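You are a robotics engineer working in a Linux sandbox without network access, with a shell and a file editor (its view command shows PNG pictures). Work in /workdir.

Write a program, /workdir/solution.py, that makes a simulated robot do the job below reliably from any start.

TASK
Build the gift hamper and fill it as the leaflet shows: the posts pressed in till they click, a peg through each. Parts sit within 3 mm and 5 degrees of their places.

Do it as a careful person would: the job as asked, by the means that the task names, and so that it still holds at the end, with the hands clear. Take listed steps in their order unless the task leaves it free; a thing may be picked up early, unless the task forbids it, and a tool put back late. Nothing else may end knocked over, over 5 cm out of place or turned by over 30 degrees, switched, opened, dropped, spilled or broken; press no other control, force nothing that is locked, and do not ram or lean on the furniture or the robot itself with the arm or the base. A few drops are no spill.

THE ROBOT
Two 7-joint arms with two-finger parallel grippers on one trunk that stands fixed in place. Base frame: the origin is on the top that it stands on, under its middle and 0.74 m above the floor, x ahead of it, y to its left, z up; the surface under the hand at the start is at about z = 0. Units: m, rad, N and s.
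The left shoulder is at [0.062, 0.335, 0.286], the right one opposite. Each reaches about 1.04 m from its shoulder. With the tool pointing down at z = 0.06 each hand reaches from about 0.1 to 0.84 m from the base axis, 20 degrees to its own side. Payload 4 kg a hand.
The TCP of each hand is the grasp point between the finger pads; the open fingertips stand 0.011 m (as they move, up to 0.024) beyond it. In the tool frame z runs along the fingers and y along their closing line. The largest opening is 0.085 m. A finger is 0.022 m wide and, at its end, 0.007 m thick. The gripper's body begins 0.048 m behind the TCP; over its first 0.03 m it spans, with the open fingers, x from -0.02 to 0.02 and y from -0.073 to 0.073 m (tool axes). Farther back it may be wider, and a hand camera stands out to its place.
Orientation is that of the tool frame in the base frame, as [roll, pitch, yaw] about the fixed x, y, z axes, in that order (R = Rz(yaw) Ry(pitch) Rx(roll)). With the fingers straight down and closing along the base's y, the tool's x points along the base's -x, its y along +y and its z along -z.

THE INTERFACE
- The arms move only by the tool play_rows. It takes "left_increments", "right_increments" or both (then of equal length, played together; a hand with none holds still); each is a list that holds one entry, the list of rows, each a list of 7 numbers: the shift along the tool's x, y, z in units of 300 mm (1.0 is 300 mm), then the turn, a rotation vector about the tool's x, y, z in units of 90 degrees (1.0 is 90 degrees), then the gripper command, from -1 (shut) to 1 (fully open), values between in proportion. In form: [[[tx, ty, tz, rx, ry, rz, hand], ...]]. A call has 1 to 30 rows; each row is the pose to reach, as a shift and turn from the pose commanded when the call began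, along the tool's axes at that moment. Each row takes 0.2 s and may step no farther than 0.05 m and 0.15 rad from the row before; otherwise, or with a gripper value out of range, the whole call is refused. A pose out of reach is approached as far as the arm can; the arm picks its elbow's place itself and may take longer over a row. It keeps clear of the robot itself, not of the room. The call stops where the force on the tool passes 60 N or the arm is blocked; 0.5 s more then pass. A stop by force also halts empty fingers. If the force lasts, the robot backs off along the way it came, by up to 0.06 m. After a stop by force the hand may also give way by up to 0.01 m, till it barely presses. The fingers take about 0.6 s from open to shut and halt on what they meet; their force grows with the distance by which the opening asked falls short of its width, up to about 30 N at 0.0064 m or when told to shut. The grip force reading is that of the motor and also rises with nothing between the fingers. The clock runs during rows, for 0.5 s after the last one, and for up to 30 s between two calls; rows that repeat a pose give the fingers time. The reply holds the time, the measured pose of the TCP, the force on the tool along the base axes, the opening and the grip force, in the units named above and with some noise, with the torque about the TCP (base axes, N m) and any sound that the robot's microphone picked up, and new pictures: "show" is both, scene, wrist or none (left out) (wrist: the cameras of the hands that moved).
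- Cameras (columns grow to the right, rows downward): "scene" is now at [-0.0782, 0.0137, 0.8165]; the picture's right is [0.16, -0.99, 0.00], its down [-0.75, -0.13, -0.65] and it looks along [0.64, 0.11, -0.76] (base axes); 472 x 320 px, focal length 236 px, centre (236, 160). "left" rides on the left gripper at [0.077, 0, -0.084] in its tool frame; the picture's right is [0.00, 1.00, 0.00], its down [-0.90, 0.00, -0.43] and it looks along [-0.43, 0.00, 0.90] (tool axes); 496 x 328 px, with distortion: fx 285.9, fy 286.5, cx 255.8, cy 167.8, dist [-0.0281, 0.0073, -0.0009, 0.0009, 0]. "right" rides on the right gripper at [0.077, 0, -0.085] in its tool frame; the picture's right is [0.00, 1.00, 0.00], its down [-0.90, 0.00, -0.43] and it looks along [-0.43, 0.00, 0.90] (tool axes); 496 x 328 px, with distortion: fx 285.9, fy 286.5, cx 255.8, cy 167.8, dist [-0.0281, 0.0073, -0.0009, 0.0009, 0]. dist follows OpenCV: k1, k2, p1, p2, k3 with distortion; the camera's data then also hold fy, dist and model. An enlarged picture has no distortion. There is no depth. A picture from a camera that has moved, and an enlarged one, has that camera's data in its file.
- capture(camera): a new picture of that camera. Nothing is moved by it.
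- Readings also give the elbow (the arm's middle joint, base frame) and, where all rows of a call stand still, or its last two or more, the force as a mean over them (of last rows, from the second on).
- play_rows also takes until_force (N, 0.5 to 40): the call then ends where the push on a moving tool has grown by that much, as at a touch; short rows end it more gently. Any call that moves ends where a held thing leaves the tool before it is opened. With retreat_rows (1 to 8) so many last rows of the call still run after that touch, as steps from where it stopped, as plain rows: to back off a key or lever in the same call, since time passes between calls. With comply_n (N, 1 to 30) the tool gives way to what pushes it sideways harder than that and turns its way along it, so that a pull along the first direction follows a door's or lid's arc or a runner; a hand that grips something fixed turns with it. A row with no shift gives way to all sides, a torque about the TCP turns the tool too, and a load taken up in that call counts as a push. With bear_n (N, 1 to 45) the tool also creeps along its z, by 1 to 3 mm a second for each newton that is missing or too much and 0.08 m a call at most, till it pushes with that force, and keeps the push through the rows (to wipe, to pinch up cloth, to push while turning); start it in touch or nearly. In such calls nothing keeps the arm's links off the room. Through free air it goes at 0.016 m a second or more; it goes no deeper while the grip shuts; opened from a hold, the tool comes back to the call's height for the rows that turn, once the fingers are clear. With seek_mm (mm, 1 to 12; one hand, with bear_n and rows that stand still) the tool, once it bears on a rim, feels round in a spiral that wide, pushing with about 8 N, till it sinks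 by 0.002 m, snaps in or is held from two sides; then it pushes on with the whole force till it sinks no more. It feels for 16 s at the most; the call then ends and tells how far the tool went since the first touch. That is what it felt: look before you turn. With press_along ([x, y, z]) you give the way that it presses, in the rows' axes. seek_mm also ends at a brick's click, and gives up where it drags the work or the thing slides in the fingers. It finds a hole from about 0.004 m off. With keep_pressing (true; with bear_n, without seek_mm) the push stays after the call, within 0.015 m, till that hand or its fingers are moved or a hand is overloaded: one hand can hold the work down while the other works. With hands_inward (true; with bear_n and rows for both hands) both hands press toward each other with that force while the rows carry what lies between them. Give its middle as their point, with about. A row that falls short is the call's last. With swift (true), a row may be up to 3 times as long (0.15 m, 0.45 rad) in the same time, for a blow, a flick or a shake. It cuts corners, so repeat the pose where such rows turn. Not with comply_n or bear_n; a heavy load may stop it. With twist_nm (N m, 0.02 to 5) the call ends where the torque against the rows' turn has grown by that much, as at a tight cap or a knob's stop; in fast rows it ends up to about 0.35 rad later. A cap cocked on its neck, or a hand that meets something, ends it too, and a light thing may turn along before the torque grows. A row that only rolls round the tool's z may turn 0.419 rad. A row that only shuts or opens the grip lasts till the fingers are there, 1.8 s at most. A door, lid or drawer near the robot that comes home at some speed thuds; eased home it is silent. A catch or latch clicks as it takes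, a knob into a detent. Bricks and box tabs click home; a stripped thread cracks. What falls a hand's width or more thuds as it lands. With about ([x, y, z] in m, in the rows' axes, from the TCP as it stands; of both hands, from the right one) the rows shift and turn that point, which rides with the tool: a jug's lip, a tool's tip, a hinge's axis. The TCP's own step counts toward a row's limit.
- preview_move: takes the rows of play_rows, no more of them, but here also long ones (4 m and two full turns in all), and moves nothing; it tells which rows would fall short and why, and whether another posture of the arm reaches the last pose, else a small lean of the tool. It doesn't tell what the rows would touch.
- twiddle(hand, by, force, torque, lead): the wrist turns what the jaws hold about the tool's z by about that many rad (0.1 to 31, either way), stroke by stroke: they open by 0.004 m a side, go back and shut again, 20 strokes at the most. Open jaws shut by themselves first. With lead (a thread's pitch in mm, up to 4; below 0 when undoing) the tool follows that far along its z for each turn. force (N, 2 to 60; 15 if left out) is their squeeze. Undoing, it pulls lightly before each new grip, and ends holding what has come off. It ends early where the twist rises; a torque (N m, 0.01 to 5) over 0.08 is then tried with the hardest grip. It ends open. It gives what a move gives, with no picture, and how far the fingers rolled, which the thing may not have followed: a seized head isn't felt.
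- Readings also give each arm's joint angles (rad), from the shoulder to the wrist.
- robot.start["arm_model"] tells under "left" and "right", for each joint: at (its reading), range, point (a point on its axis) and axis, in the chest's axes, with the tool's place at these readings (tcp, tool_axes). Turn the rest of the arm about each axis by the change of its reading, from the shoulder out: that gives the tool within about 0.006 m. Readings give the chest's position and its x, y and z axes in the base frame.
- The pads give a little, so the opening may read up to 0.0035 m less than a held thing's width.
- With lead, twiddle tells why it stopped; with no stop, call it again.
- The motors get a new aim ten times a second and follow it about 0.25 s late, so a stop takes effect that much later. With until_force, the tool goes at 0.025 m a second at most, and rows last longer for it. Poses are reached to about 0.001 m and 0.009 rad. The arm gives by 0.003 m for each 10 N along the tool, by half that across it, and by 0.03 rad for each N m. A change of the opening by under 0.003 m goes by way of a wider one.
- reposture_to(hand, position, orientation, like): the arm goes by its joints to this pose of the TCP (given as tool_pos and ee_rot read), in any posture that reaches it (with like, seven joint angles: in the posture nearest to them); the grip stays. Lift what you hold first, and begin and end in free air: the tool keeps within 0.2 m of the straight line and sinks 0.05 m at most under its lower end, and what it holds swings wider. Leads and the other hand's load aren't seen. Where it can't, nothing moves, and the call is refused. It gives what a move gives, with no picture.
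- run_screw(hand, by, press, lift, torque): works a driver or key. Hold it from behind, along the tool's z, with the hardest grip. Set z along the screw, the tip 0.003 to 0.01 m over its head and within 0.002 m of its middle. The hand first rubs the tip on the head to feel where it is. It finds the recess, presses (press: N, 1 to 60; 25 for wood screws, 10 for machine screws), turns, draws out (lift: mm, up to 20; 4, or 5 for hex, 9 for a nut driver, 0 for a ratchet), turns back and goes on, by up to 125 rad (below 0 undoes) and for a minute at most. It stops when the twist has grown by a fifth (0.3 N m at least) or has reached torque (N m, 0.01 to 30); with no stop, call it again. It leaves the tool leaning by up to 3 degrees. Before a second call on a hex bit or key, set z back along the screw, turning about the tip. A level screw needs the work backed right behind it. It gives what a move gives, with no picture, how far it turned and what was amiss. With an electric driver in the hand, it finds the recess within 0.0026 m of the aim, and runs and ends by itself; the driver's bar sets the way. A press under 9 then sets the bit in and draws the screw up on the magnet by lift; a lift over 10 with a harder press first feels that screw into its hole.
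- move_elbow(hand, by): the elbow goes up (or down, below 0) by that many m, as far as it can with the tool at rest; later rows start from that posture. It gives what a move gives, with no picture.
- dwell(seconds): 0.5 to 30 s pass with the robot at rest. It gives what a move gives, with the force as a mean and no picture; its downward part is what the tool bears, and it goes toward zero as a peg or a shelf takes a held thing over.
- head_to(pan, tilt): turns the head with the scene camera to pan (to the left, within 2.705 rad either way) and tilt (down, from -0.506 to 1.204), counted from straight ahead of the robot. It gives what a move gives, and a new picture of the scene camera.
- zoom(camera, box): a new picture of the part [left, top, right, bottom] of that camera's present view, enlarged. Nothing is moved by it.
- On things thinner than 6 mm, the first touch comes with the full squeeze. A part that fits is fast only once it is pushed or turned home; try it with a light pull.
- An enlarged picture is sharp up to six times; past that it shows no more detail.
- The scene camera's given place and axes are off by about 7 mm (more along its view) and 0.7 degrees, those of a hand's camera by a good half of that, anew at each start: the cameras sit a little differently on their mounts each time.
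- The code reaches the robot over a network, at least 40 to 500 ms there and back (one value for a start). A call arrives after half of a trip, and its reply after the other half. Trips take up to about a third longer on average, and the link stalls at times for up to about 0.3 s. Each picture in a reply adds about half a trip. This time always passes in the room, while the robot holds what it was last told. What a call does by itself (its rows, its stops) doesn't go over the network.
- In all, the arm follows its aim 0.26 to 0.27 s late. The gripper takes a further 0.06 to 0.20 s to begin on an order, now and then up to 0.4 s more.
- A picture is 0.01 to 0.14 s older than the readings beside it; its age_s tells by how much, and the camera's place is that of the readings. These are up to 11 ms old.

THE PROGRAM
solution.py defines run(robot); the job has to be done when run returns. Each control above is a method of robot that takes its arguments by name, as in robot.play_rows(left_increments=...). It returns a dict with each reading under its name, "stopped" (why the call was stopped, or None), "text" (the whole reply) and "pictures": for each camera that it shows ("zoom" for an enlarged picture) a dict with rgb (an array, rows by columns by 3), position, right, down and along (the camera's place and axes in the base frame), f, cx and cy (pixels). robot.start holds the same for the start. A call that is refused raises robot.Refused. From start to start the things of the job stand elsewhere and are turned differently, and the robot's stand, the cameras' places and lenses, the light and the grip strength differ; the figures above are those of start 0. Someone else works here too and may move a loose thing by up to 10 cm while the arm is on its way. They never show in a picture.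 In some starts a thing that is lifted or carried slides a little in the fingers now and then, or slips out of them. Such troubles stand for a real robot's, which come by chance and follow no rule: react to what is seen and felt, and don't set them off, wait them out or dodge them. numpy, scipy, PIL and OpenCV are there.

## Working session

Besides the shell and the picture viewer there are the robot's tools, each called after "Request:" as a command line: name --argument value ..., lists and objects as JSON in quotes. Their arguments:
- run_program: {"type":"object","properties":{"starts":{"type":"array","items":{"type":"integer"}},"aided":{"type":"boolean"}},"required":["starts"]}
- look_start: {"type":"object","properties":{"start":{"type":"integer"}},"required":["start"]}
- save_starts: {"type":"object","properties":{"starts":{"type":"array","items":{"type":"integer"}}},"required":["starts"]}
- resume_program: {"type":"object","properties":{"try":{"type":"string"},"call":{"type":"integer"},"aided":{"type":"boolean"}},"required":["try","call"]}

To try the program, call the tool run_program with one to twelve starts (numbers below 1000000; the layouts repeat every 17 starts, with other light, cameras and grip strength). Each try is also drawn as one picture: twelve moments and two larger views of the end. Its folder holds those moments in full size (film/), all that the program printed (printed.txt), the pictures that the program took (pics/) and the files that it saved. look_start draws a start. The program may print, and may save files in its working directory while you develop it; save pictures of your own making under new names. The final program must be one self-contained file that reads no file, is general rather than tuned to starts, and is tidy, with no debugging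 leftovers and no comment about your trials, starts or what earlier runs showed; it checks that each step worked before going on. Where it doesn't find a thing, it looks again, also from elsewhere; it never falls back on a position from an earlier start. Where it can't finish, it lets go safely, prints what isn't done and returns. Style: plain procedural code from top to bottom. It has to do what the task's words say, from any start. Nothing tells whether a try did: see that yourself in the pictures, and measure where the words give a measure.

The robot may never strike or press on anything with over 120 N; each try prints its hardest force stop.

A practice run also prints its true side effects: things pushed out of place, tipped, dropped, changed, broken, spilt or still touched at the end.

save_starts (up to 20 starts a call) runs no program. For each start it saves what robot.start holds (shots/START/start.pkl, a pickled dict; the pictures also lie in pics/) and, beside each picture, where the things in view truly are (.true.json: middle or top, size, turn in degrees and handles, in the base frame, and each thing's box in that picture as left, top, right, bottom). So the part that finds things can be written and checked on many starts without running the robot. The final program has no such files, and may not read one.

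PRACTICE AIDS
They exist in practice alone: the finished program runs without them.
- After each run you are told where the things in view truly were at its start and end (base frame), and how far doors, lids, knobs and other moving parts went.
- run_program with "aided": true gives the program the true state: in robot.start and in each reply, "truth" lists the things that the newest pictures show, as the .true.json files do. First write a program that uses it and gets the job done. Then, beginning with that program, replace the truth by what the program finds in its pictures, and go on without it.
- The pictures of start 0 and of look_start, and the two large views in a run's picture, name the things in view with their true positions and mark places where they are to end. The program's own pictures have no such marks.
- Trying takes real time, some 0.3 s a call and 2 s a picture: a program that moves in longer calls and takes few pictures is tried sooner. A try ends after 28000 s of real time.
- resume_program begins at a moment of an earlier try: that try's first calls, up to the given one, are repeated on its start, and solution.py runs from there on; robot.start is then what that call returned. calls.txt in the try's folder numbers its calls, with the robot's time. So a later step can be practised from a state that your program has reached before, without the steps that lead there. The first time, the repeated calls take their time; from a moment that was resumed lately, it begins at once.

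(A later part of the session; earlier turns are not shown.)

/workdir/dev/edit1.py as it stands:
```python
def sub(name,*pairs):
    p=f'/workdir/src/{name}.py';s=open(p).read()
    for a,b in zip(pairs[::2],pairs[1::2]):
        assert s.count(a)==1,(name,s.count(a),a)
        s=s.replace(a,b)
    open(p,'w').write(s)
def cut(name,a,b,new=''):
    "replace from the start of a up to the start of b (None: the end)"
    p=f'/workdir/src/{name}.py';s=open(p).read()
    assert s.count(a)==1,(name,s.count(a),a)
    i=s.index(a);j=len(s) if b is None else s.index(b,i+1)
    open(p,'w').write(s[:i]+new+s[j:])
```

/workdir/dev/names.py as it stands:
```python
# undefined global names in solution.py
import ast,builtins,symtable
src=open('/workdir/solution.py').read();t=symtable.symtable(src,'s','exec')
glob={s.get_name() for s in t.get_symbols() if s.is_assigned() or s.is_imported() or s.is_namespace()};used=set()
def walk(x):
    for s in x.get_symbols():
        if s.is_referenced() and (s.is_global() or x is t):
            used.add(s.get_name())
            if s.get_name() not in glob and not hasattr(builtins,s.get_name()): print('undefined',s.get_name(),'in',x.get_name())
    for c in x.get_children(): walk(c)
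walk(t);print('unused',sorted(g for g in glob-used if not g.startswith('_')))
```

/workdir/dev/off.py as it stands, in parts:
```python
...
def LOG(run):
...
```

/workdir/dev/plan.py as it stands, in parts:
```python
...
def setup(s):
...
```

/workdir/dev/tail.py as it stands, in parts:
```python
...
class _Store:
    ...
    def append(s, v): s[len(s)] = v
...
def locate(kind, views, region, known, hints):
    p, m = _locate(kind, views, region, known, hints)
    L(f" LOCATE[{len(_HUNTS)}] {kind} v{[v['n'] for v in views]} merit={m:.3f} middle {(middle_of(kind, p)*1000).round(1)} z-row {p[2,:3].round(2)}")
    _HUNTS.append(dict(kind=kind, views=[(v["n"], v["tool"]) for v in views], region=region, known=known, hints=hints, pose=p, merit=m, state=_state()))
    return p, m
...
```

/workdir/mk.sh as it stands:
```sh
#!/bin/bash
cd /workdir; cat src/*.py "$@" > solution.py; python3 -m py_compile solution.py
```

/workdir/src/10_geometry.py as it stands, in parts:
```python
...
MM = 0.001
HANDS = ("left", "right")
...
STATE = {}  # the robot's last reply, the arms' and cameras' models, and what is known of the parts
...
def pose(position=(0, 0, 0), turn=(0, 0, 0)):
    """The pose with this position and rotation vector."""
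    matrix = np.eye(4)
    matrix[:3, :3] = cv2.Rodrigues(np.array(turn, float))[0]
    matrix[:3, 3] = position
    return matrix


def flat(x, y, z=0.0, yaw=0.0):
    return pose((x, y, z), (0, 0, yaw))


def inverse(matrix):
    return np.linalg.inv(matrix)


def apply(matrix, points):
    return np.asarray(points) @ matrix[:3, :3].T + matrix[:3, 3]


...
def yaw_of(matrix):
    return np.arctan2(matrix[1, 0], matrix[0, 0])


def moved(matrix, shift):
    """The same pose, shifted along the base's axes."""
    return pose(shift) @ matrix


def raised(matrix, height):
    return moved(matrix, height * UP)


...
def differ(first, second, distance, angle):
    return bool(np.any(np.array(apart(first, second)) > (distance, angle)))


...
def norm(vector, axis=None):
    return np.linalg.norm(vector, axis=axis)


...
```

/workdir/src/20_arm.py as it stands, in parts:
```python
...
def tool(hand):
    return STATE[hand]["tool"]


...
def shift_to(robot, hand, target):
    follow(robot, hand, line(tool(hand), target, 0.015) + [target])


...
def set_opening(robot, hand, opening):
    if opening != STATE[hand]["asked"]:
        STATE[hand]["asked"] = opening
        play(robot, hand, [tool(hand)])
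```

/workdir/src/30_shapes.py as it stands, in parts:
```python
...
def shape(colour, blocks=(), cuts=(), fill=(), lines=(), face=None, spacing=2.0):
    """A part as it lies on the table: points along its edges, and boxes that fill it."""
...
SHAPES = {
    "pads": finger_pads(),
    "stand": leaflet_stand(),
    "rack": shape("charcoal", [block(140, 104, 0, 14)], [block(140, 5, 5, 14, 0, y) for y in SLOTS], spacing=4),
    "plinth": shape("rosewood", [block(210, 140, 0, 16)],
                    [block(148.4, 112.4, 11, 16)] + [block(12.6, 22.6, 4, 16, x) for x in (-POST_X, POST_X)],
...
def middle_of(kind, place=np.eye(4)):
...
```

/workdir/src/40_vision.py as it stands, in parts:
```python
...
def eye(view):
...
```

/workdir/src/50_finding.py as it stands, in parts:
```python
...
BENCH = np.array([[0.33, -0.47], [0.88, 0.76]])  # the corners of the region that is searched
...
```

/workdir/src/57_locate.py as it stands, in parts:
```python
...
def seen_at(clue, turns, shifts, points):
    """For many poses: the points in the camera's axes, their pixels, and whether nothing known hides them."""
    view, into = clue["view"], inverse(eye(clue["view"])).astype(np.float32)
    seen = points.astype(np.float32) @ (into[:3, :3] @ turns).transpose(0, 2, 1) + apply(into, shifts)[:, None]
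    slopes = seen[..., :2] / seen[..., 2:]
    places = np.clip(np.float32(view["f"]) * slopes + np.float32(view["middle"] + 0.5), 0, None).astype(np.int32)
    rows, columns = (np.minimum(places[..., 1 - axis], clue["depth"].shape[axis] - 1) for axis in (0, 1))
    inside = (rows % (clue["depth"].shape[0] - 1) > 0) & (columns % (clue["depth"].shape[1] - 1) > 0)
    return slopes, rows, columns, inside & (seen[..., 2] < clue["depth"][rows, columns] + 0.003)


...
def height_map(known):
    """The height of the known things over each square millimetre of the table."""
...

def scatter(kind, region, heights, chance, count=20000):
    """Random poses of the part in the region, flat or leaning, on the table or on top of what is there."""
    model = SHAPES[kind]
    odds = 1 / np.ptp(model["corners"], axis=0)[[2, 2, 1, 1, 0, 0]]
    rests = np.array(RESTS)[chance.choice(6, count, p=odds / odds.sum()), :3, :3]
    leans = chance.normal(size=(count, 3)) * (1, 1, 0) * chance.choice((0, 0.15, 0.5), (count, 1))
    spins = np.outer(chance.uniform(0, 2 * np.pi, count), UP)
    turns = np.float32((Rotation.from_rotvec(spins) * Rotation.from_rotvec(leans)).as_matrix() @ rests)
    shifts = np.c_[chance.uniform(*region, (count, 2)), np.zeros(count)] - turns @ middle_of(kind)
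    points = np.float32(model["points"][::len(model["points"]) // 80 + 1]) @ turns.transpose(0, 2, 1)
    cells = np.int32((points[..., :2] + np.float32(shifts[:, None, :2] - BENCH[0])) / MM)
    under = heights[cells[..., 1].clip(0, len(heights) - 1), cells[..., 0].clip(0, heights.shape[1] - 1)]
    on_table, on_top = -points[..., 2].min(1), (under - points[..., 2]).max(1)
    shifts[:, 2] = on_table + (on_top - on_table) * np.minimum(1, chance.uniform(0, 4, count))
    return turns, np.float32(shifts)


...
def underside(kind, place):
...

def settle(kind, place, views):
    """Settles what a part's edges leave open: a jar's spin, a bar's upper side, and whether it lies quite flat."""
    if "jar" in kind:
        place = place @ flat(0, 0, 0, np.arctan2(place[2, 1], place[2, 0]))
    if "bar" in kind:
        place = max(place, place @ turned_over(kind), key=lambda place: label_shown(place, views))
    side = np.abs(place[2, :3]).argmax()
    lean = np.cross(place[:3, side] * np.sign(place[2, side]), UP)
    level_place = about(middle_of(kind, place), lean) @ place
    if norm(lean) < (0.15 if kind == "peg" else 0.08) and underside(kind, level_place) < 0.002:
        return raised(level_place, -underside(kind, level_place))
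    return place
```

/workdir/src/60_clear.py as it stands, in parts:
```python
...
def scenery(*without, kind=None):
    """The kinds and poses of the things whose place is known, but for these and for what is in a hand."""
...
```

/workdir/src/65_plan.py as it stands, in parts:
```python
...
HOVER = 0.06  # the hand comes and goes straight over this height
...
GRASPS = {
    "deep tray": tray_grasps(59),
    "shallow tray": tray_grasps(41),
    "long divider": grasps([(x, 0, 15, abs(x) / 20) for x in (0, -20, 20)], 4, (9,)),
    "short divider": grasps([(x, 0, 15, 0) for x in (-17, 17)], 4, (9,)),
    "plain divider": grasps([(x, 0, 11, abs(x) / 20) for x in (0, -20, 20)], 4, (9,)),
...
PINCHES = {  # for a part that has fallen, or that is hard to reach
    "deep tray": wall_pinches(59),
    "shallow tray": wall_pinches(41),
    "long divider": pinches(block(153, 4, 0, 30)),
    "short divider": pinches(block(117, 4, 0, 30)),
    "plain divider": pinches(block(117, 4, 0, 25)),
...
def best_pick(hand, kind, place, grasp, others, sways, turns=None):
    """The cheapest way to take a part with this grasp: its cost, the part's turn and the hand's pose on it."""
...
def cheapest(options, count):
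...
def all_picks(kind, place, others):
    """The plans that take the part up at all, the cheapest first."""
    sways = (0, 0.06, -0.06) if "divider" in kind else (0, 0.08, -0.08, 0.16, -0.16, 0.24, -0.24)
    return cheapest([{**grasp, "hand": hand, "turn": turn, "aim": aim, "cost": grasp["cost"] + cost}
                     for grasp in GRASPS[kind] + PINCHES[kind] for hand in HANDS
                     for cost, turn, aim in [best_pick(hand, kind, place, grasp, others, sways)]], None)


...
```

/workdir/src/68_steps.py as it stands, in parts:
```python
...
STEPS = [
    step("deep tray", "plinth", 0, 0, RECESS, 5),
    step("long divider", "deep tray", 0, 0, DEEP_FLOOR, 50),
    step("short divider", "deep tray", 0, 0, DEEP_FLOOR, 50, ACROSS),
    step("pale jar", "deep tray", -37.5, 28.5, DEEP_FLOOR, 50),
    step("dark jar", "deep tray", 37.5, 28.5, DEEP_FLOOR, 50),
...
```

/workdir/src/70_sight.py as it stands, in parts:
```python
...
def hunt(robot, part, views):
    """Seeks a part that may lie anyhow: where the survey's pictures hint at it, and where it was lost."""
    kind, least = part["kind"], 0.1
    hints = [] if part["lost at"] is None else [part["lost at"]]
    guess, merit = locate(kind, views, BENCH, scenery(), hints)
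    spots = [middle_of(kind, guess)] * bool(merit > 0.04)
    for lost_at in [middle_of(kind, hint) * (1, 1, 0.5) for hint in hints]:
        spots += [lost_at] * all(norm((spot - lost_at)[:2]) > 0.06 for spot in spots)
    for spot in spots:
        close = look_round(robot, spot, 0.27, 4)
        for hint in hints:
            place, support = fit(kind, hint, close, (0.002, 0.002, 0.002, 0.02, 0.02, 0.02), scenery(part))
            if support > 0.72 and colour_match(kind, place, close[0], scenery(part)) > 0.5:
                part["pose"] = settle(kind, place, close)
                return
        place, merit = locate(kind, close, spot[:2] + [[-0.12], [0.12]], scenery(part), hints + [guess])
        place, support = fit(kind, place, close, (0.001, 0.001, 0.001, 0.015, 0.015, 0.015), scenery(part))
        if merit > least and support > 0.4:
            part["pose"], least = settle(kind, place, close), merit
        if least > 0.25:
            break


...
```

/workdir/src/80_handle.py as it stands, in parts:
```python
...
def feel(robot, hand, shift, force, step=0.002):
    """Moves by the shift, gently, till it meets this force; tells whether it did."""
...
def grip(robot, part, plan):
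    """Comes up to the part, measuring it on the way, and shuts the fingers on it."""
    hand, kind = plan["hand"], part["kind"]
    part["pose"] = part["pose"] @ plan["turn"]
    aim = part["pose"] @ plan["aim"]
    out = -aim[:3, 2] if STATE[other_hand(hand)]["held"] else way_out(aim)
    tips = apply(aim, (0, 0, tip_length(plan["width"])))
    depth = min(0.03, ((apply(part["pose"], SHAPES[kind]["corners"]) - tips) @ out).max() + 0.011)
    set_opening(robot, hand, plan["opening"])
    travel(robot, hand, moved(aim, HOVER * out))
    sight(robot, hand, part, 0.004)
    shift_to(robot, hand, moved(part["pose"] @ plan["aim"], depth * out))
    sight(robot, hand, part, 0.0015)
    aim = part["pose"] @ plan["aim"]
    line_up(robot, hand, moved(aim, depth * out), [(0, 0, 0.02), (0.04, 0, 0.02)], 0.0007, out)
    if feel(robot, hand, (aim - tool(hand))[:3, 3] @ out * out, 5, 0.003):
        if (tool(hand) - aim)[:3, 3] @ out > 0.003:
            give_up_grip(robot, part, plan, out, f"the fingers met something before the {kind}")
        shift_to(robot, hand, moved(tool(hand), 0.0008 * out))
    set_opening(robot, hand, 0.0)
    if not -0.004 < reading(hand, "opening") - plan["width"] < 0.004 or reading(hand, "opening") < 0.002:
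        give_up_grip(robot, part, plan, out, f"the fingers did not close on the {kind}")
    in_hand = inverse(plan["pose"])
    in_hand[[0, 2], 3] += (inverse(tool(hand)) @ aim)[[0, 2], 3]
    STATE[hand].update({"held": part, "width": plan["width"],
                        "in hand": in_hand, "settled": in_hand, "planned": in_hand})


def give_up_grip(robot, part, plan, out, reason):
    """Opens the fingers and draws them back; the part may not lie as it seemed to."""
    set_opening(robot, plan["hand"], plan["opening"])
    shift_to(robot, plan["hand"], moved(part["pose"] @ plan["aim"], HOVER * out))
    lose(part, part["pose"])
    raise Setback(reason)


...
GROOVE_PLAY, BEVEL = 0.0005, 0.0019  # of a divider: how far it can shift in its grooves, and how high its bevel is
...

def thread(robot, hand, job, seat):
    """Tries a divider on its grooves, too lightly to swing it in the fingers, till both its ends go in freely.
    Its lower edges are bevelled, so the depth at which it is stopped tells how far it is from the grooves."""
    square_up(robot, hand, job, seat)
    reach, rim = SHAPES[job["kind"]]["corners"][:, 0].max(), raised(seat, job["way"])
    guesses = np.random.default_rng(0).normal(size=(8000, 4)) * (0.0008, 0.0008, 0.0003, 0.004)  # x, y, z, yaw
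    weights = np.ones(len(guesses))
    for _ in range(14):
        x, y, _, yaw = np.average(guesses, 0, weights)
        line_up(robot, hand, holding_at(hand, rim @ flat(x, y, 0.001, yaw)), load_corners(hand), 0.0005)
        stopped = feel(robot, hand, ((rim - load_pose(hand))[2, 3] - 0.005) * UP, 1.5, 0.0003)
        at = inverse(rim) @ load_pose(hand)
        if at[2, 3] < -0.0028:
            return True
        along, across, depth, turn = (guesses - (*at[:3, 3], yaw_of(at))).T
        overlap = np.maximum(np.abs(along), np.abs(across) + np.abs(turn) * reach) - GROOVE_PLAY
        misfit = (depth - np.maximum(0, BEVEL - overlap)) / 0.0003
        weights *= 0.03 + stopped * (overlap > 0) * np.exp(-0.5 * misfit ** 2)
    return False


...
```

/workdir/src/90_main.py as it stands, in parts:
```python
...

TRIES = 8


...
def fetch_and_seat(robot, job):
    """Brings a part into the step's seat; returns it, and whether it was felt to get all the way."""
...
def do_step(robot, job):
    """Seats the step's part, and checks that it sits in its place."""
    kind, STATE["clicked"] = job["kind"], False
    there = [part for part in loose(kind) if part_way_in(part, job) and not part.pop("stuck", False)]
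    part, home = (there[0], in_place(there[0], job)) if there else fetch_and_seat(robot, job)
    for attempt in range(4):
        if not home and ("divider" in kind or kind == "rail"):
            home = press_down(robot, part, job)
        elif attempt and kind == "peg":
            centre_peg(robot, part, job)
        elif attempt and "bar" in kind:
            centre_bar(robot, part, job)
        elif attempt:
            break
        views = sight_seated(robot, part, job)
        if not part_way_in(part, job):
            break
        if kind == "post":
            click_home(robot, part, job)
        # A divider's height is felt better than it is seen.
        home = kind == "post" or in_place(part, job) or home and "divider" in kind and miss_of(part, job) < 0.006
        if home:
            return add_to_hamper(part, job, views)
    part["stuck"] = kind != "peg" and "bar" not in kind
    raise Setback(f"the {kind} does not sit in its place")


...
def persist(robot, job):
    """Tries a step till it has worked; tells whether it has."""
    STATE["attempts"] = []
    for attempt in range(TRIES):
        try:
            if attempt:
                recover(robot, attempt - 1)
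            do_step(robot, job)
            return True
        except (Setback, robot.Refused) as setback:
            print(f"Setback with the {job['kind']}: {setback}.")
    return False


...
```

```bash
cd /workdir; cp -r src dev/src_bak_029; python3 - <<'P'
exec(open('/workdir/dev/edit1.py').read())
sub('57_locate','''    slopes = seen[..., :2] / seen[..., 2:]
    places = np.clip(np.float32(view["f"]) * slopes + np.float32(view["middle"] + 0.5), 0, None).astype(np.int32)
    rows, columns = (np.minimum(places[..., 1 - axis], clue["depth"].shape[axis] - 1) for axis in (0, 1))
    inside = (rows % (clue["depth"].shape[0] - 1) > 0) & (columns % (clue["depth"].shape[1] - 1) > 0)
''','''    slopes, last = seen[..., :2] / np.maximum(seen[..., 2:], 0.001), [size - 1 for size in clue["depth"].shape]
    places = np.float32(view["f"]) * slopes + np.float32(view["middle"] + 0.5)
    rows, columns = (np.clip(places[..., 1 - axis], 0, last[axis]).astype(np.int32) for axis in (0, 1))
    inside = (rows % last[0] > 0) & (columns % last[1] > 0)
''','''def scatter(kind,''','''def heights_under(heights, points):
    cells = np.int32((points[..., :2] - np.float32(BENCH[0])) / MM)
    return heights[cells[..., 1].clip(0, len(heights) - 1), cells[..., 0].clip(0, heights.shape[1] - 1)]


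def scatter(kind,''','''    cells = np.int32((points[..., :2] + np.float32(shifts[:, None, :2] - BENCH[0])) / MM)
    under = heights[cells[..., 1].clip(0, len(heights) - 1), cells[..., 0].clip(0, heights.shape[1] - 1)]
''','''    under = heights_under(heights, points + np.float32(shifts[:, None]))
''','''def settle(kind, place, views):
    """Settles what a part's edges leave open: a jar's spin, a bar's upper side, and whether it lies quite flat."""
''','''def settle(kind, place, views, known):
    """Settles what a part's edges leave open: a jar's spin, a bar's upper side, and whether it lies quite flat
    on the table or, if it is a divider, on a known thing."""
''','''    if norm(lean) < (0.15 if kind == "peg" else 0.08) and underside(kind, level_place) < 0.002:
        return raised(level_place, -underside(kind, level_place))
    return place
''','''    height = underside(kind, level_place)
    under = heights_under(height_map(known), apply(level_place, SHAPES[kind]["inside"])).max()
    if norm(lean) < (0.15 if kind == "peg" else 0.08) and height < 0.002:
        return raised(level_place, -height)
    if "divider" in kind and norm(lean) < 0.04 and abs(height - under) < 0.003:
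        return raised(level_place, under - height)
    return place
''')
sub('70_sight','''settle(kind, place, close)
                return''','''settle(kind, place, close, scenery(part))
                return''','''settle(kind, place, close), merit''','''settle(kind, place, close, scenery(part)), merit''')
sub('80_handle','''    if feel(robot, hand, (aim - tool(hand))[:3, 3] @ out * out, 5, 0.003):
        if (tool(hand) - aim)[:3, 3] @ out > 0.003:
            give_up_grip(robot, part, plan, out, f"the fingers met something before the {kind}")
        shift_to(robot, hand, moved(tool(hand), 0.0008 * out))
''','''    thin = "divider" in kind and plan["width"] > 0.01  # pinched by its edges, so the tips feel for what it lies on
    if feel(robot, hand, ((aim - tool(hand))[:3, 3] @ out - 0.005 * thin) * out, 5, 0.001 if thin else 0.003):
        early = (tool(hand) - aim)[:3, 3] @ out
        if early > 0.003:
            give_up_grip(robot, part, plan, out, f"the fingers met something before the {kind}")
        shift_to(robot, hand, moved(tool(hand), 0.0008 * out))
        aim = moved(aim, thin * (early + 0.001) * out)
''','''    set_opening(robot, plan["hand"], plan["opening"])
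    shift_to(robot, plan["hand"], moved(part["pose"] @ plan["aim"], HOVER * out))
''','''    STATE["failed grips"].append(tool(plan["hand"]))
    set_opening(robot, plan["hand"], plan["opening"])
    shift_to(robot, plan["hand"], moved(part["pose"] @ plan["aim"], HOVER * out))
''','''def thread(robot, hand, job, seat):''','''def groove_overlap(errors, reach):
    """How far a divider's ends overlap the rims of their grooves, at these errors in x, y, z and yaw."""
    along, across, _, turn = np.moveaxis(np.abs(errors), -1, 0)
    return np.maximum(along, across + turn * reach) - GROOVE_PLAY


def thread(robot, hand, job, seat):''','''    guesses = np.random.default_rng(0).normal(size=(8000, 4)) * (0.0008, 0.0008, 0.0003, 0.004)  # x, y, z, yaw
    weights = np.ones(len(guesses))
    for _ in range(14):
        x, y, _, yaw = np.average(guesses, 0, weights)
''','''    chance = np.random.default_rng()
    guesses = chance.standard_t(4, (20000, 4)) * (0.0009, 0.0006, 0.00025, 0.0035)  # where the grooves may be
    guesses = guesses[groove_overlap(guesses, reach) < 0.005]
    weights = np.ones(len(guesses))
    for _ in range(20):
        likely = chance.choice(guesses, 500, p=weights / weights.sum())
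        fitting = groove_overlap(likely[:, None] - likely, reach) < 0.0004
        x, y, _, yaw = likely[fitting[fitting.sum(1).argmax()]].mean(0)
''','''        along, across, depth, turn = (guesses - (*at[:3, 3], yaw_of(at))).T
        overlap = np.maximum(np.abs(along), np.abs(across) + np.abs(turn) * reach) - GROOVE_PLAY
        misfit = (depth - np.maximum(0, BEVEL - overlap)) / 0.0003
''','''        errors = guesses - (*at[:3, 3], yaw_of(at))
        overlap = groove_overlap(errors, reach)
        misfit = (errors[:, 2] - np.maximum(0, BEVEL - overlap)) / 0.0003
''')
sub('65_plan','''    """The plans that take the part up at all, the cheapest first."""
    sways = (0, 0.06, -0.06) if "divider" in kind else (0, 0.08, -0.08, 0.16, -0.16, 0.24, -0.24)
    return cheapest([{**grasp, "hand": hand, "turn": turn, "aim": aim, "cost": grasp["cost"] + cost}
                     for grasp in GRASPS[kind] + PINCHES[kind] for hand in HANDS
                     for cost, turn, aim in [best_pick(hand, kind, place, grasp, others, sways)]], None)
''','''    """The plans that take the part up at all, the cheapest first; those that have failed cost more."""
    sways = (0, 0.06, -0.06) if "divider" in kind else (0, 0.08, -0.08, 0.16, -0.16, 0.24, -0.24)
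    picks = []
    for grasp, hand in itertools.product(GRASPS[kind] + PINCHES[kind], HANDS):
        cost, turn, aim = best_pick(hand, kind, place, grasp, others, sways)
        if cost < np.inf:
            cost += sum(0.6 for failed in STATE["failed grips"] if not differ(failed, place @ turn @ aim, 0.015, 0.2))
            picks.append({**grasp, "hand": hand, "turn": turn, "aim": aim, "cost": grasp["cost"] + cost})
    return cheapest(picks, None)
''')
sub('90_main','''TRIES = 8
''','''TRIES = 12
MISHAPS = (Setback, ValueError, IndexError, cv2.error)  # a picture that cannot be worked out is a setback too
''','''if there else fetch_and_seat(robot, job)
''','''if there else fetch_and_seat(robot, job)
    part["stuck"] = bool(there) and not home and "divider" in kind  # if pressing fails again, it is taken out
''','''    STATE["attempts"] = []
''','''    STATE["attempts"], STATE["failed grips"] = [], []
''','''        except (Setback, robot.Refused) as setback:
            print(f"Setback with''','''        except (*MISHAPS, robot.Refused) as setback:
            print(f"Setback with''','''        except (Setback, robot.Refused) as setback:
            print(f"The {hand}''','''        except (*MISHAPS, robot.Refused) as setback:
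            print(f"The {hand}''','''    except (Setback, robot.Refused) as setback:
        print(f"The work''','''    except (*MISHAPS, robot.Refused) as setback:
        print(f"The work''')
P
diff -r dev/src_bak_029 src | grep -c '^[<>]'; awk 'length>120{print FILENAME": "FNR}' src/*; python3 dev/names.py; cat dev/plan.py | head -40; cat src/50_finding* | head -30
```

```text
87
unused ['run']
exec(open('/workdir/dev/off.py').read())
import copy
LAY=pickle.load(open('/workdir/dev/layouts.pkl','rb'))
def setup(s):
    STATE.clear();STATE.update(copy.deepcopy(LAY[s]))
    for p in STATE['parts']: p.setdefault('lost at',None);p.setdefault('doubted',False)
    bare=np.ones((650,650),bool);frame=flat(*BENCH.mean(0))@flat(-0.65,-0.65)
    bare[:,int((0.82-frame[0,3])/CELL):]=False
    STATE['bare']=bare,frame
    for h in HANDS: STATE[h]['held']=None
    STATE['reply']={h+'_opening':0.085 for h in HANDS}
    pl=STATE['parts'][0]
    if pl["pose"][:2, 0] @ (-1, 1) < 0: pl["pose"] = pl["pose"] @ flat(0, 0, 0, np.pi)
    pl.update(built=True,seat=np.eye(4),play=np.eye(4));draw_hamper()
NOTE=[]
def take(robot,part,plan):
    if 'meeting' in plan: NOTE.append(f"via {plan['pick']['cost']:.1f}");part['pose']=plan['meeting']
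    part['pose']=part['pose']@plan['turn'];STATE[plan['hand']].update({'held':part,'in hand':inverse(plan['pose']),'width':plan['width']});STATE[plan['hand']]['tool']=raised(part['pose']@plan['pose'],0.06)
    NOTE.append(f"pick:{plan['hand'][0]}{plan['cost']:.1f}")
def set_down(robot,hand,spot):
    STATE[hand]['held']['pose']=spot;STATE[hand]['held']=None;NOTE.append(f"down({spot[0,3]:.2f},{spot[1,3]:.2f})")
def hand_over(robot,giver,place,plan):
    part=STATE[giver]['held'];part['pose']=place;STATE[giver]['held']=None;NOTE.append(f"over{place[:3,3].round(2)}");take(robot,part,plan)
def dry(job):
    NOTE.clear();t=time.time()
    try: part,plan=choose(None,job)
    except Setback as e: return None,f"FAIL({e}) {NOTE}"
    return part,"X"*("meeting" in plan)+f"{plan['hand'][0]}{plan['cost']:.1f}"+("["+" ".join(NOTE)+"]" if NOTE else "")+(f"<{time.time()-t:.0f}s>" if time.time()-t>4 else "")
if __name__=='__main__' and sys.argv[0].endswith('plan.py'):
  for s in map(int,sys.argv[1:]):
    setup(s);out=[f"miss={[p['kind'] for p in missing_parts()]}"]*bool(missing_parts())
    for job in STEPS:
        part,txt=dry(job);out.append(job['kind'][:2]+':'+txt)
        if part is None: part=[p for p in STATE['parts'] if p['kind']==job['kind'] and not p['built']][0]
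        part.update(built=True,seat=job['seat'],play=np.eye(4));put_hamper(hamper());draw_hamper()
    print(s,*out,flush=True)


# ---------------------------------------------------------------- finding parts in a picture

# Colours as (log red/green, log blue/green, log brightness), less those of the mat.
TINTS = (("mat", 0, 0, -0.1), ("rosewood", 0.49, -0.03, -0.35), ("bamboo", 0.34, -0.2, 0.15),
         ("red", 1.05, 0.03, -0.25), ("red", 0.68, 0.08, 0.25), ("yellow", 0.36, -0.75, 0.2),
         ("brown", 0.72, -0.5, -0.55), ("green", -0.16, -0.27, -0.15), ("blue", -0.13, 0.39, -0.2),
         ("charcoal", 0.18, 0.18, -0.85), ("white", 0.22, 0.08, 0.6))
BENCH = np.array([[0.33, -0.47], [0.88, 0.76]])  # the corners of the region that is searched
CELL = 2 * MM


def tints(image):
    logs = np.log(cv2.GaussianBlur(image, (0, 0), 0.7) + 6)
    return np.dstack([logs[..., 0] - logs[..., 1], logs[..., 2] - logs[..., 1], logs.mean(2)])


def read_mat(view):
    tint = tints(view["image"])
    STATE[view["camera"]]["mat"] = np.median(tint[(tint[..., 0] < -0.08) & (tint[..., 2] > 3.8)], 0)


def share(view, colour):
    """How surely each pixel has this colour."""
    if "shares" not in view:
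        tint = tints(view["image"]) - STATE[view["camera"]]["mat"]
        far = np.array([(((tint - t[1:]) / (0.1, 0.1, 0.4)) ** 2).sum(2) for t in TINTS], np.float32)
        likely = np.exp(0.5 * (far.min(0) - far))
        view["shares"] = likely / likely.sum(0)
```

```bash
cd /workdir; export OMP_NUM_THREADS=1 OPENBLAS_NUM_THREADS=1; sed -i "s/^    STATE\['bare'\]=bare,frame/    STATE['bare']=bare,frame;STATE['failed grips']=[]/" dev/plan.py; cat > dev/t38.py <<'P'
exec(open('/workdir/dev/plan.py').read())
real_take=None
setup(3);job=STEPS[2];R=np.random.default_rng(0)
def square_up(*a): pass
def load_corners(h): return None
seat=flat(0.55,0.1,0.02,0.4);rim=raised(seat,job['way'])
STATE['left']['in hand']=np.eye(4)
def line_up(robot,hand,target,*a): STATE[hand]['tool']=target@flat(*R.normal(size=2)*0.00025,0,R.normal()*0.002)
def feel(robot,hand,shift,force,step):
    N[0]+=1;at=inverse(rim)@tool(hand);o=groove_overlap(TRUE-(*at[:3,3],yaw_of(at)),0.0585)
    z=-0.005 if o<0.0001 else TRUE[2]-max(0,BEVEL-o)+R.normal()*0.0003
    STATE[hand]['tool']=raised(tool(hand),z-at[2,3]);return o>=0.0001
for true in ((0,0,0,0),(0.001,0.0005,0,0.003),(0.0028,0,0.0003,0),(-0.004,0.0005,0,0),(0,0.002,0,0),(0.001,0,0,0.015)):
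    TRUE=np.array(true,float);out=[];t=time.time()
    for _ in range(12): N=[0];ok=thread(None,'left',job,seat);out.append(N[0]*(1 if ok else -1))
    print(true,out,round((time.time()-t)/np.abs(out).sum(),3))
# a flat divider on the rack
rack=scenery(kind='rack')[0][1];part=[p for p in STATE['parts'] if p['kind']=='plain divider'][0]
STATE['parts']=[p for p in STATE['parts'] if 'divider' not in p['kind'] or p is part]
for dz in (-0.002,0.0025,0.005):
    p=rack@flat(0,0,0.016+dz,0.3)@pose(turn=(np.pi/2+0.02,0,0))@pose(-middle_of('plain divider'))
    q=settle('plain divider',p,[],scenery(part));print(dz,middle_of('plain divider',q).round(4),q[2,:3].round(3))
    pk=all_picks('plain divider',q,scenery(part));print(len(pk),[round(k['cost'],1) for k in pk[:6]])
STATE['failed grips']=[q@pk[0]['turn']@pk[0]['aim']];pk=all_picks('plain divider',q,scenery(part));print([round(k['cost'],1) for k in pk[:6]])
P
python3 dev/t38.py; cat > dev/t39.py <<'P'
exec(open('/workdir/dev/off.py').read())
for run in sys.argv[1:]:
  D=LOG(run)
  for i in list(D['hunts'])[:2]:
    H=D['hunts'][i];STATE.update(pickle.loads(H['state']))
    vs=[{**D['views'][n],'tool':t} for n,t in H['views']]
    for v in vs: v['image']=v['image'].astype(np.float32)
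    t=time.time();p,m=locate(H['kind'],vs,H['region'],H['known'],H['hints'])
    print(run,H['kind'],(middle_of(H['kind'],p)*1000).round(1),round(m,3),'was',(middle_of(H['kind'],H['pose'])*1000).round(1),round(H['merit'],3),'settled',(middle_of(H['kind'],settle(H['kind'],p,vs,H['known']))*1000).round(1),round(time.time()-t))
P
grep -l LOCATE runs/024_*/log.txt; python3 -W error dev/t39.py 024_start306
```

```text
(0, 0, 0, 0) [1, 1, 1, 1, 2, 1, 1, 1, 1, 1, 1, 1] 0.009
(0.001, 0.0005, 0, 0.003) [5, 2, 8, 2, 3, 5, 5, 9, 5, 5, 5, 3] 0.006
(0.0028, 0, 0.0003, 0) [3, 4, 3, 4, 2, 2, 3, 3, 4, 5, 4, 3] 0.006
(-0.004, 0.0005, 0, 0) [8, 8, 7, 6, 7, 7, 7, 10, 7, 11, 12, 15] 0.006
(0, 0.002, 0, 0) [5, 5, 3, 5, 5, 4, 7, 12, 10, 3, 10, 5] 0.006
(0.001, 0, 0, 0.015) [13, 6, 9, 17, 11, 8, 9, 15, 11, 12, 11, 20] 0.006
-0.002 [0.7408 0.1815 0.016 ] [ 0.  1. -0.]
168 [np.float64(1.5), np.float64(1.5), np.float64(1.5), np.float64(1.5), np.float64(1.6), np.float64(1.6)]
0.0025 [0.7408 0.1815 0.016 ] [ 0.  1. -0.]
168 [np.float64(1.5), np.float64(1.5), np.float64(1.5), np.float64(1.5), np.float64(1.6), np.float64(1.6)]
0.005 [0.7408 0.1815 0.021 ] [ 0.    1.   -0.02]
176 [np.float64(1.4), np.float64(1.4), np.float64(1.4), np.float64(1.4), np.float64(1.5), np.float64(1.5)]
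[np.float64(1.5), np.float64(1.5), np.float64(1.5), np.float64(1.5), np.float64(1.5), np.float64(1.5)]
runs/024_start301/log.txt
runs/024_start305/log.txt
runs/024_start306/log.txt
runs/024_start307/log.txt
runs/024_start308/log.txt
runs/024_start309/log.txt
runs/024_start311/log.txt
024_start306 plain divider [614.9 116.9   2.3] 0.494 was [614.6 117.8   2.7] 0.491 settled [614.9 116.9   2. ] 9
024_start306 plain divider [614.4 117.2   2.7] 0.662 was [614.1 117.6   2.6] 0.663 settled [614.4 117.2   2. ] 9Exception ignored in: <_io.FileIO name='/workdir/dev/off.py' mode='rb' closefd=True>
Traceback (most recent call last):
  File "/workdir/dev/t39.py", line 1, in <module>
    exec(open('/workdir/dev/off.py').read())
ResourceWarning: unclosed file <_io.TextIOWrapper name='/workdir/dev/off.py' mode='r' encoding='UTF-8'>
Exception ignored in: <_io.FileIO name='/workdir/src/10_geometry.py' mode='rb' closefd=True>
Traceback (most recent call last):
  File "<string>", line 2, in <module>
ResourceWarning: unclosed file <_io.TextIOWrapper name='/workdir/src/10_geometry.py' mode='r' encoding='UTF-8'>
Exception ignored in: <_io.FileIO name='/workdir/src/20_arm.py' mode='rb' closefd=True>
Traceback (most recent call last):
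  File "<string>", line 2, in <module>
ResourceWarning: unclosed file <_io.TextIOWrapper name='/workdir/src/20_arm.py' mode='r' encoding='UTF-8'>
Exception ignored in: <_io.FileIO name='/workdir/src/30_shapes.py' mode='rb' closefd=True>
Traceback (most recent call last):
  File "<string>", line 2, in <module>
ResourceWarning: unclosed file <_io.TextIOWrapper name='/workdir/src/30_shapes.py' mode='r' encoding='UTF-8'>
Exception ignored in: <_io.FileIO name='/workdir/src/40_vision.py' mode='rb' closefd=True>
Traceback (most recent call last):
  File "<string>", line 2, in <module>
ResourceWarning: unclosed file <_io.TextIOWrapper name='/workdir/src/40_vision.py' mode='r' encoding='UTF-8'>
Exception ignored in: <_io.FileIO name='/workdir/src/50_finding.py' mode='rb' closefd=True>
Traceback (most recent call last):
  File "<string>", line 2, in <module>
ResourceWarning: unclosed file <_io.TextIOWrapper name='/workdir/src/50_finding.py' mode='r' encoding='UTF-8'>
Exception ignored in: <_io.FileIO name='/workdir/src/55_detect.py' mode='rb' closefd=True>
Traceback (most recent call last):
  File "<string>", line 2, in <module>
ResourceWarning: unclosed file <_io.TextIOWrapper name='/workdir/src/55_detect.py' mode='r' encoding='UTF-8'>
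Exception ignored in: <_io.FileIO name='/workdir/src/57_locate.py' mode='rb' closefd=True>
Traceback (most recent call last):
  File "<string>", line 2, in <module>
ResourceWarning: unclosed file <_io.TextIOWrapper name='/workdir/src/57_locate.py' mode='r' encoding='UTF-8'>
Exception ignored in: <_io.FileIO name='/workdir/src/60_clear.py' mode='rb' closefd=True>
Traceback (most recent call last):
  File "<string>", line 2, in <module>
ResourceWarning: unclosed file <_io.TextIOWrapper name='/workdir/src/60_clear.py' mode='r' encoding='UTF-8'>
Exception ignored in: <_io.FileIO name='/workdir/src/65_plan.py' mode='rb' closefd=True>
Traceback (most recent call last):
  File "<string>", line 2, in <module>
ResourceWarning: unclosed file <_io.TextIOWrapper name='/workdir/src/65_plan.py' mode='r' encoding='UTF-8'>
Exception ignored in: <_io.FileIO name='/workdir/src/68_steps.py' mode='rb' closefd=True>
Traceback (most recent call last):
  File "<string>", line 2, in <module>
ResourceWarning: unclosed file <_io.TextIOWrapper name='/workdir/src/68_steps.py' mode='r' encoding='UTF-8'>
Exception ignored in: <_io.FileIO name='/workdir/src/70_sight.py' mode='rb' closefd=True>
Traceback (most recent call last):
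  File "<string>", line 2, in <module>
ResourceWarning: unclosed file <_io.TextIOWrapper name='/workdir/src/70_sight.py' mode='r' encoding='UTF-8'>
Exception ignored in: <_io.FileIO name='/workdir/src/80_handle.py' mode='rb' closefd=True>
Traceback (most recent call last):
  File "<string>", line 2, in <module>
ResourceWarning: unclosed file <_io.TextIOWrapper name='/workdir/src/80_handle.py' mode='r' encoding='UTF-8'>
Exception ignored in: <_io.FileIO name='/workdir/src/90_main.py' mode='rb' closefd=True>
Traceback (most recent call last):
  File "<string>", line 2, in <module>
ResourceWarning: unclosed file <_io.TextIOWrapper name='/workdir/src/90_main.py' mode='r' encoding='UTF-8'>
Exception ignored in: <_io.FileIO name='/workdir/runs/024_start306/stream.pkl' mode='rb' closefd=True>
Traceback (most recent call last):
  File "/workdir/dev/t39.py", line 3, in <module>
    D=LOG(run)
ResourceWarning: unclosed file <_io.BufferedReader name='/workdir/runs/024_start306/stream.pkl'>
```

```bash
cd /workdir; export OMP_NUM_THREADS=1 OPENBLAS_NUM_THREADS=1; python3 dev/plan3.py 0 5 10; cat dev/ends.py; cat dev/check028.py | head -30
```

```text
5 de:l0.0 lo:l0.0 sh:l0.1 pa:l1.0 da:l1.0 da:l2.0 pa:l2.2 sh:l0.0 pl:l1.9 pl:l3.1 re:l0.5 gr:l0.1 bl:l0.5 li:r0.0 po:l0.0 po:l0.6 ra:r0.0[pick:r1.4 down(0.57,-0.18)]<8s> pe:r0.5 pe:l0.5[pick:r1.1 down(0.57,-0.18)]
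10 de:l0.0 lo:l0.0 sh:l0.0 pa:l1.0 da:l1.0 da:l1.0 pa:l2.6 sh:l0.0 pl:l1.6 pl:l2.6 re:l0.5 gr:l0.1 bl:l0.5[pick:l2.2 down(0.57,0.54)] li:r0.2 po:r1.0 po:l0.9 ra:l0.0[pick:r1.8 down(0.57,-0.12)]<7s> pe:r0.5 pe:l0.5[pick:r0.0 down(0.57,-0.18)]<4s>
# a sheet with the last close-ups of each run, from its pics/ folder
import sys,glob,cv2,numpy as np
tiles=[]
for run in sys.argv[1:]:
    f=sorted(glob.glob(f'/workdir/runs/{run}/pics/*_zoom.png'),key=lambda p:int(p.split('/')[-1].split('_')[0]))
    for p in (f[-3],f[-1]):
        im=cv2.resize(cv2.imread(p),(480,320));cv2.putText(im,run[-3:],(5,22),0,0.7,(0,255,255),2);tiles.append(im)
while len(tiles)%4: tiles.append(tiles[0]*0)
cv2.imwrite('/workdir/pics/a.png',np.vstack([np.hstack(tiles[i:i+4]) for i in range(0,len(tiles),4)]))
import numpy as np
T={
400:"P 551 135 87;D 551 136 87;S 551 135 -93;L 550 136 87;H 550 136 -3;V 552 160 177;V 549 110 177;d 525 175;p 520 100;p 581 171;r 549 85 -93;g 552 136 -94;b 554 186 88;I 551 135 87;G 556 223 -93;G 546 46 87",
401:"P 554 116 90;D 554 116 -90;S 554 116 -90;L 554 116 90;H 554 116 0;V 554 142 -180;V 554 91 -180;d 584 78;p 581 153;p 525 79;r 556 65 -90;g 556 116 -89;b 554 168 -90;I 554 116 -90;G 553 203 90;G 554 26 90",
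402:"P 574 131 88;D 574 131 -92;S 575 131 -92;L 574 131 88;H 574 131 -2;V 576 156 178;V 574 105 178;d 548 170;d 602 94;p 605 168;p 544 95;r 573 79 87;g 576 131 -92;b 577 182 -93;I 575 130 -92;G 578 219 -93",
403:"P 573 114 91;D 573 114 -89;S 573 114 91;L 573 114 91;H 573 114 1;V 572 139 -179;V 574 89 -179;d 602 77;d 544 150;p 600 152;p 546 77;r 574 64 91;g 574 115 91;b 571 165 -89;I 573 114 91;G 575 25 92",
404:"P 538 120 94;D 538 120 -86;S 538 120 94;L 538 120 94;H 538 120 4;V 536 146 -176;V 540 95 -176;d 508 156;d 570 85;p 563 160;p 513 81;r 542 70 94;g 538 120 -86;b 533 170 -86;I 538 120 -86;G 544 31 95",
405:"P 511 138 177;D 510 138 177;S 510 138 -3;L 510 138 178;H 510 139 87;V 484 140 87;V 535 137 87;d 471 111;d 548 165;p 545 109;p 474 169;r 560 135 177;g 509 138 177;b 458 139 -3;I 510 137 -3;G 424 141 -3",
406:"P 572 131 87;D 572 131 87;S 571 130 -93;L 572 131 87;H 572 131 -3;V 572 155 177;V 569 105 177;d 598 93;d 546 169;p 541 95;p 601 165;r 569 78 87;g 570 129 87;b 573 181 87;I 571 130 87;G 567 44 -93",
407:"P 534 164 77;D 534 165 78;S 534 164 78;L 534 164 78;H 533 165 -12;V 539 188 168;V 529 139 168;d 514 207;d 553 122;p 571 196;p 498 135;g 534 164 78;b 544 214 -102;I 535 164 78;G 515 76 -101;G 554 252 78",
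408:"P 512 125 100;D 512 125 -79;S 511 125 -79;L 512 125 -79;H 511 125 11;V 507 150 -169;V 516 100 11;d 477 157;d 547 93;p 490 84;p 532 167;r 521 76 101;g 512 126 -80;b 502 174 -80;I 511 126 -79;G 529 39 -80",
409:"P 516 106 91;D 517 107 91;S 516 107 91;L 517 107 91;H 516 107 1;V 515 132 1;V 516 82 1;d 546 69;d 487 145;p 489 68;p 543 143;r 517 56 91;g 515 107 92;b 514 157 -89;I 515 107 -89;G 518 19 91",
410:"P 566 115 88;D 566 116 88;S 566 116 -92;L 566 116 -93;H 566 116 -2;V 567 141 178;V 565 90 177;d 539 155;p 596 151;p 535 79;r 564 66 -93;g 566 116 87;b 568 166 88;I 565 115 -92;G 570 203 -93;G 563 29 -92",
411:"P 537 114 92;D 538 114 -89;S 537 114 91;L 538 114 91;H 537 114 1;V 536 139 -179;V 538 89 -179;d 566 77;d 507 149;p 564 152;p 510 76;r 537 63 91;g 537 114 -89;b 535 166 -89;I 536 114 -89;G 539 27 91"}
SEAT={'D':[(0,0)],'S':[(0,0)],'L':[(0,0)],'H':[(0,0)],'I':[(0,0)],'V':[(-25.3,0),(25.3,0)],'p':[(-37.5,28.5),(37.5,-28.5)],'d':[(37.5,28.5),(-37.5,-28.5)],'r':[(-50.7,0)],'g':[(0,0)],'b':[(50.7,0)],'G':[(-88,0),(88,0)]}
for s,t in T.items():
    rows=[r.split() for r in t.split(';')];x,y,a=map(float,rows[0][1:]);c,n=np.cos(np.radians(a)),np.sin(np.radians(a));out=[];ang=0
    for r in rows[1:]:
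        d=np.array([float(r[1])-x,float(r[2])-y]);l=np.array([c*d[0]+n*d[1],-n*d[0]+c*d[1]])
        out.append((min(np.hypot(*(l-q)) for q in SEAT[r[0]]),r[0]))
        if len(r)>3: ang=max(ang,abs((float(r[3])-a-90*(r[0] in 'HV')+90)%180-90))
    print(s,'worst',[f'{k}:{v:.1f}' for v,k in sorted(out)[::-1][:4]],'angle',ang)
```

```bash
cd /workdir; ./mk.sh; cp solution.py dev/final_030.py; python3 -c "import solution; print(solution.TRIES)"; grep -c "_LOG\|pickle" solution.py; python3 dev/ends.py $(for s in 412 413 414 415 416 417 420 421 422 423; do echo 029_start$s; done)
```

```text
12
0
```

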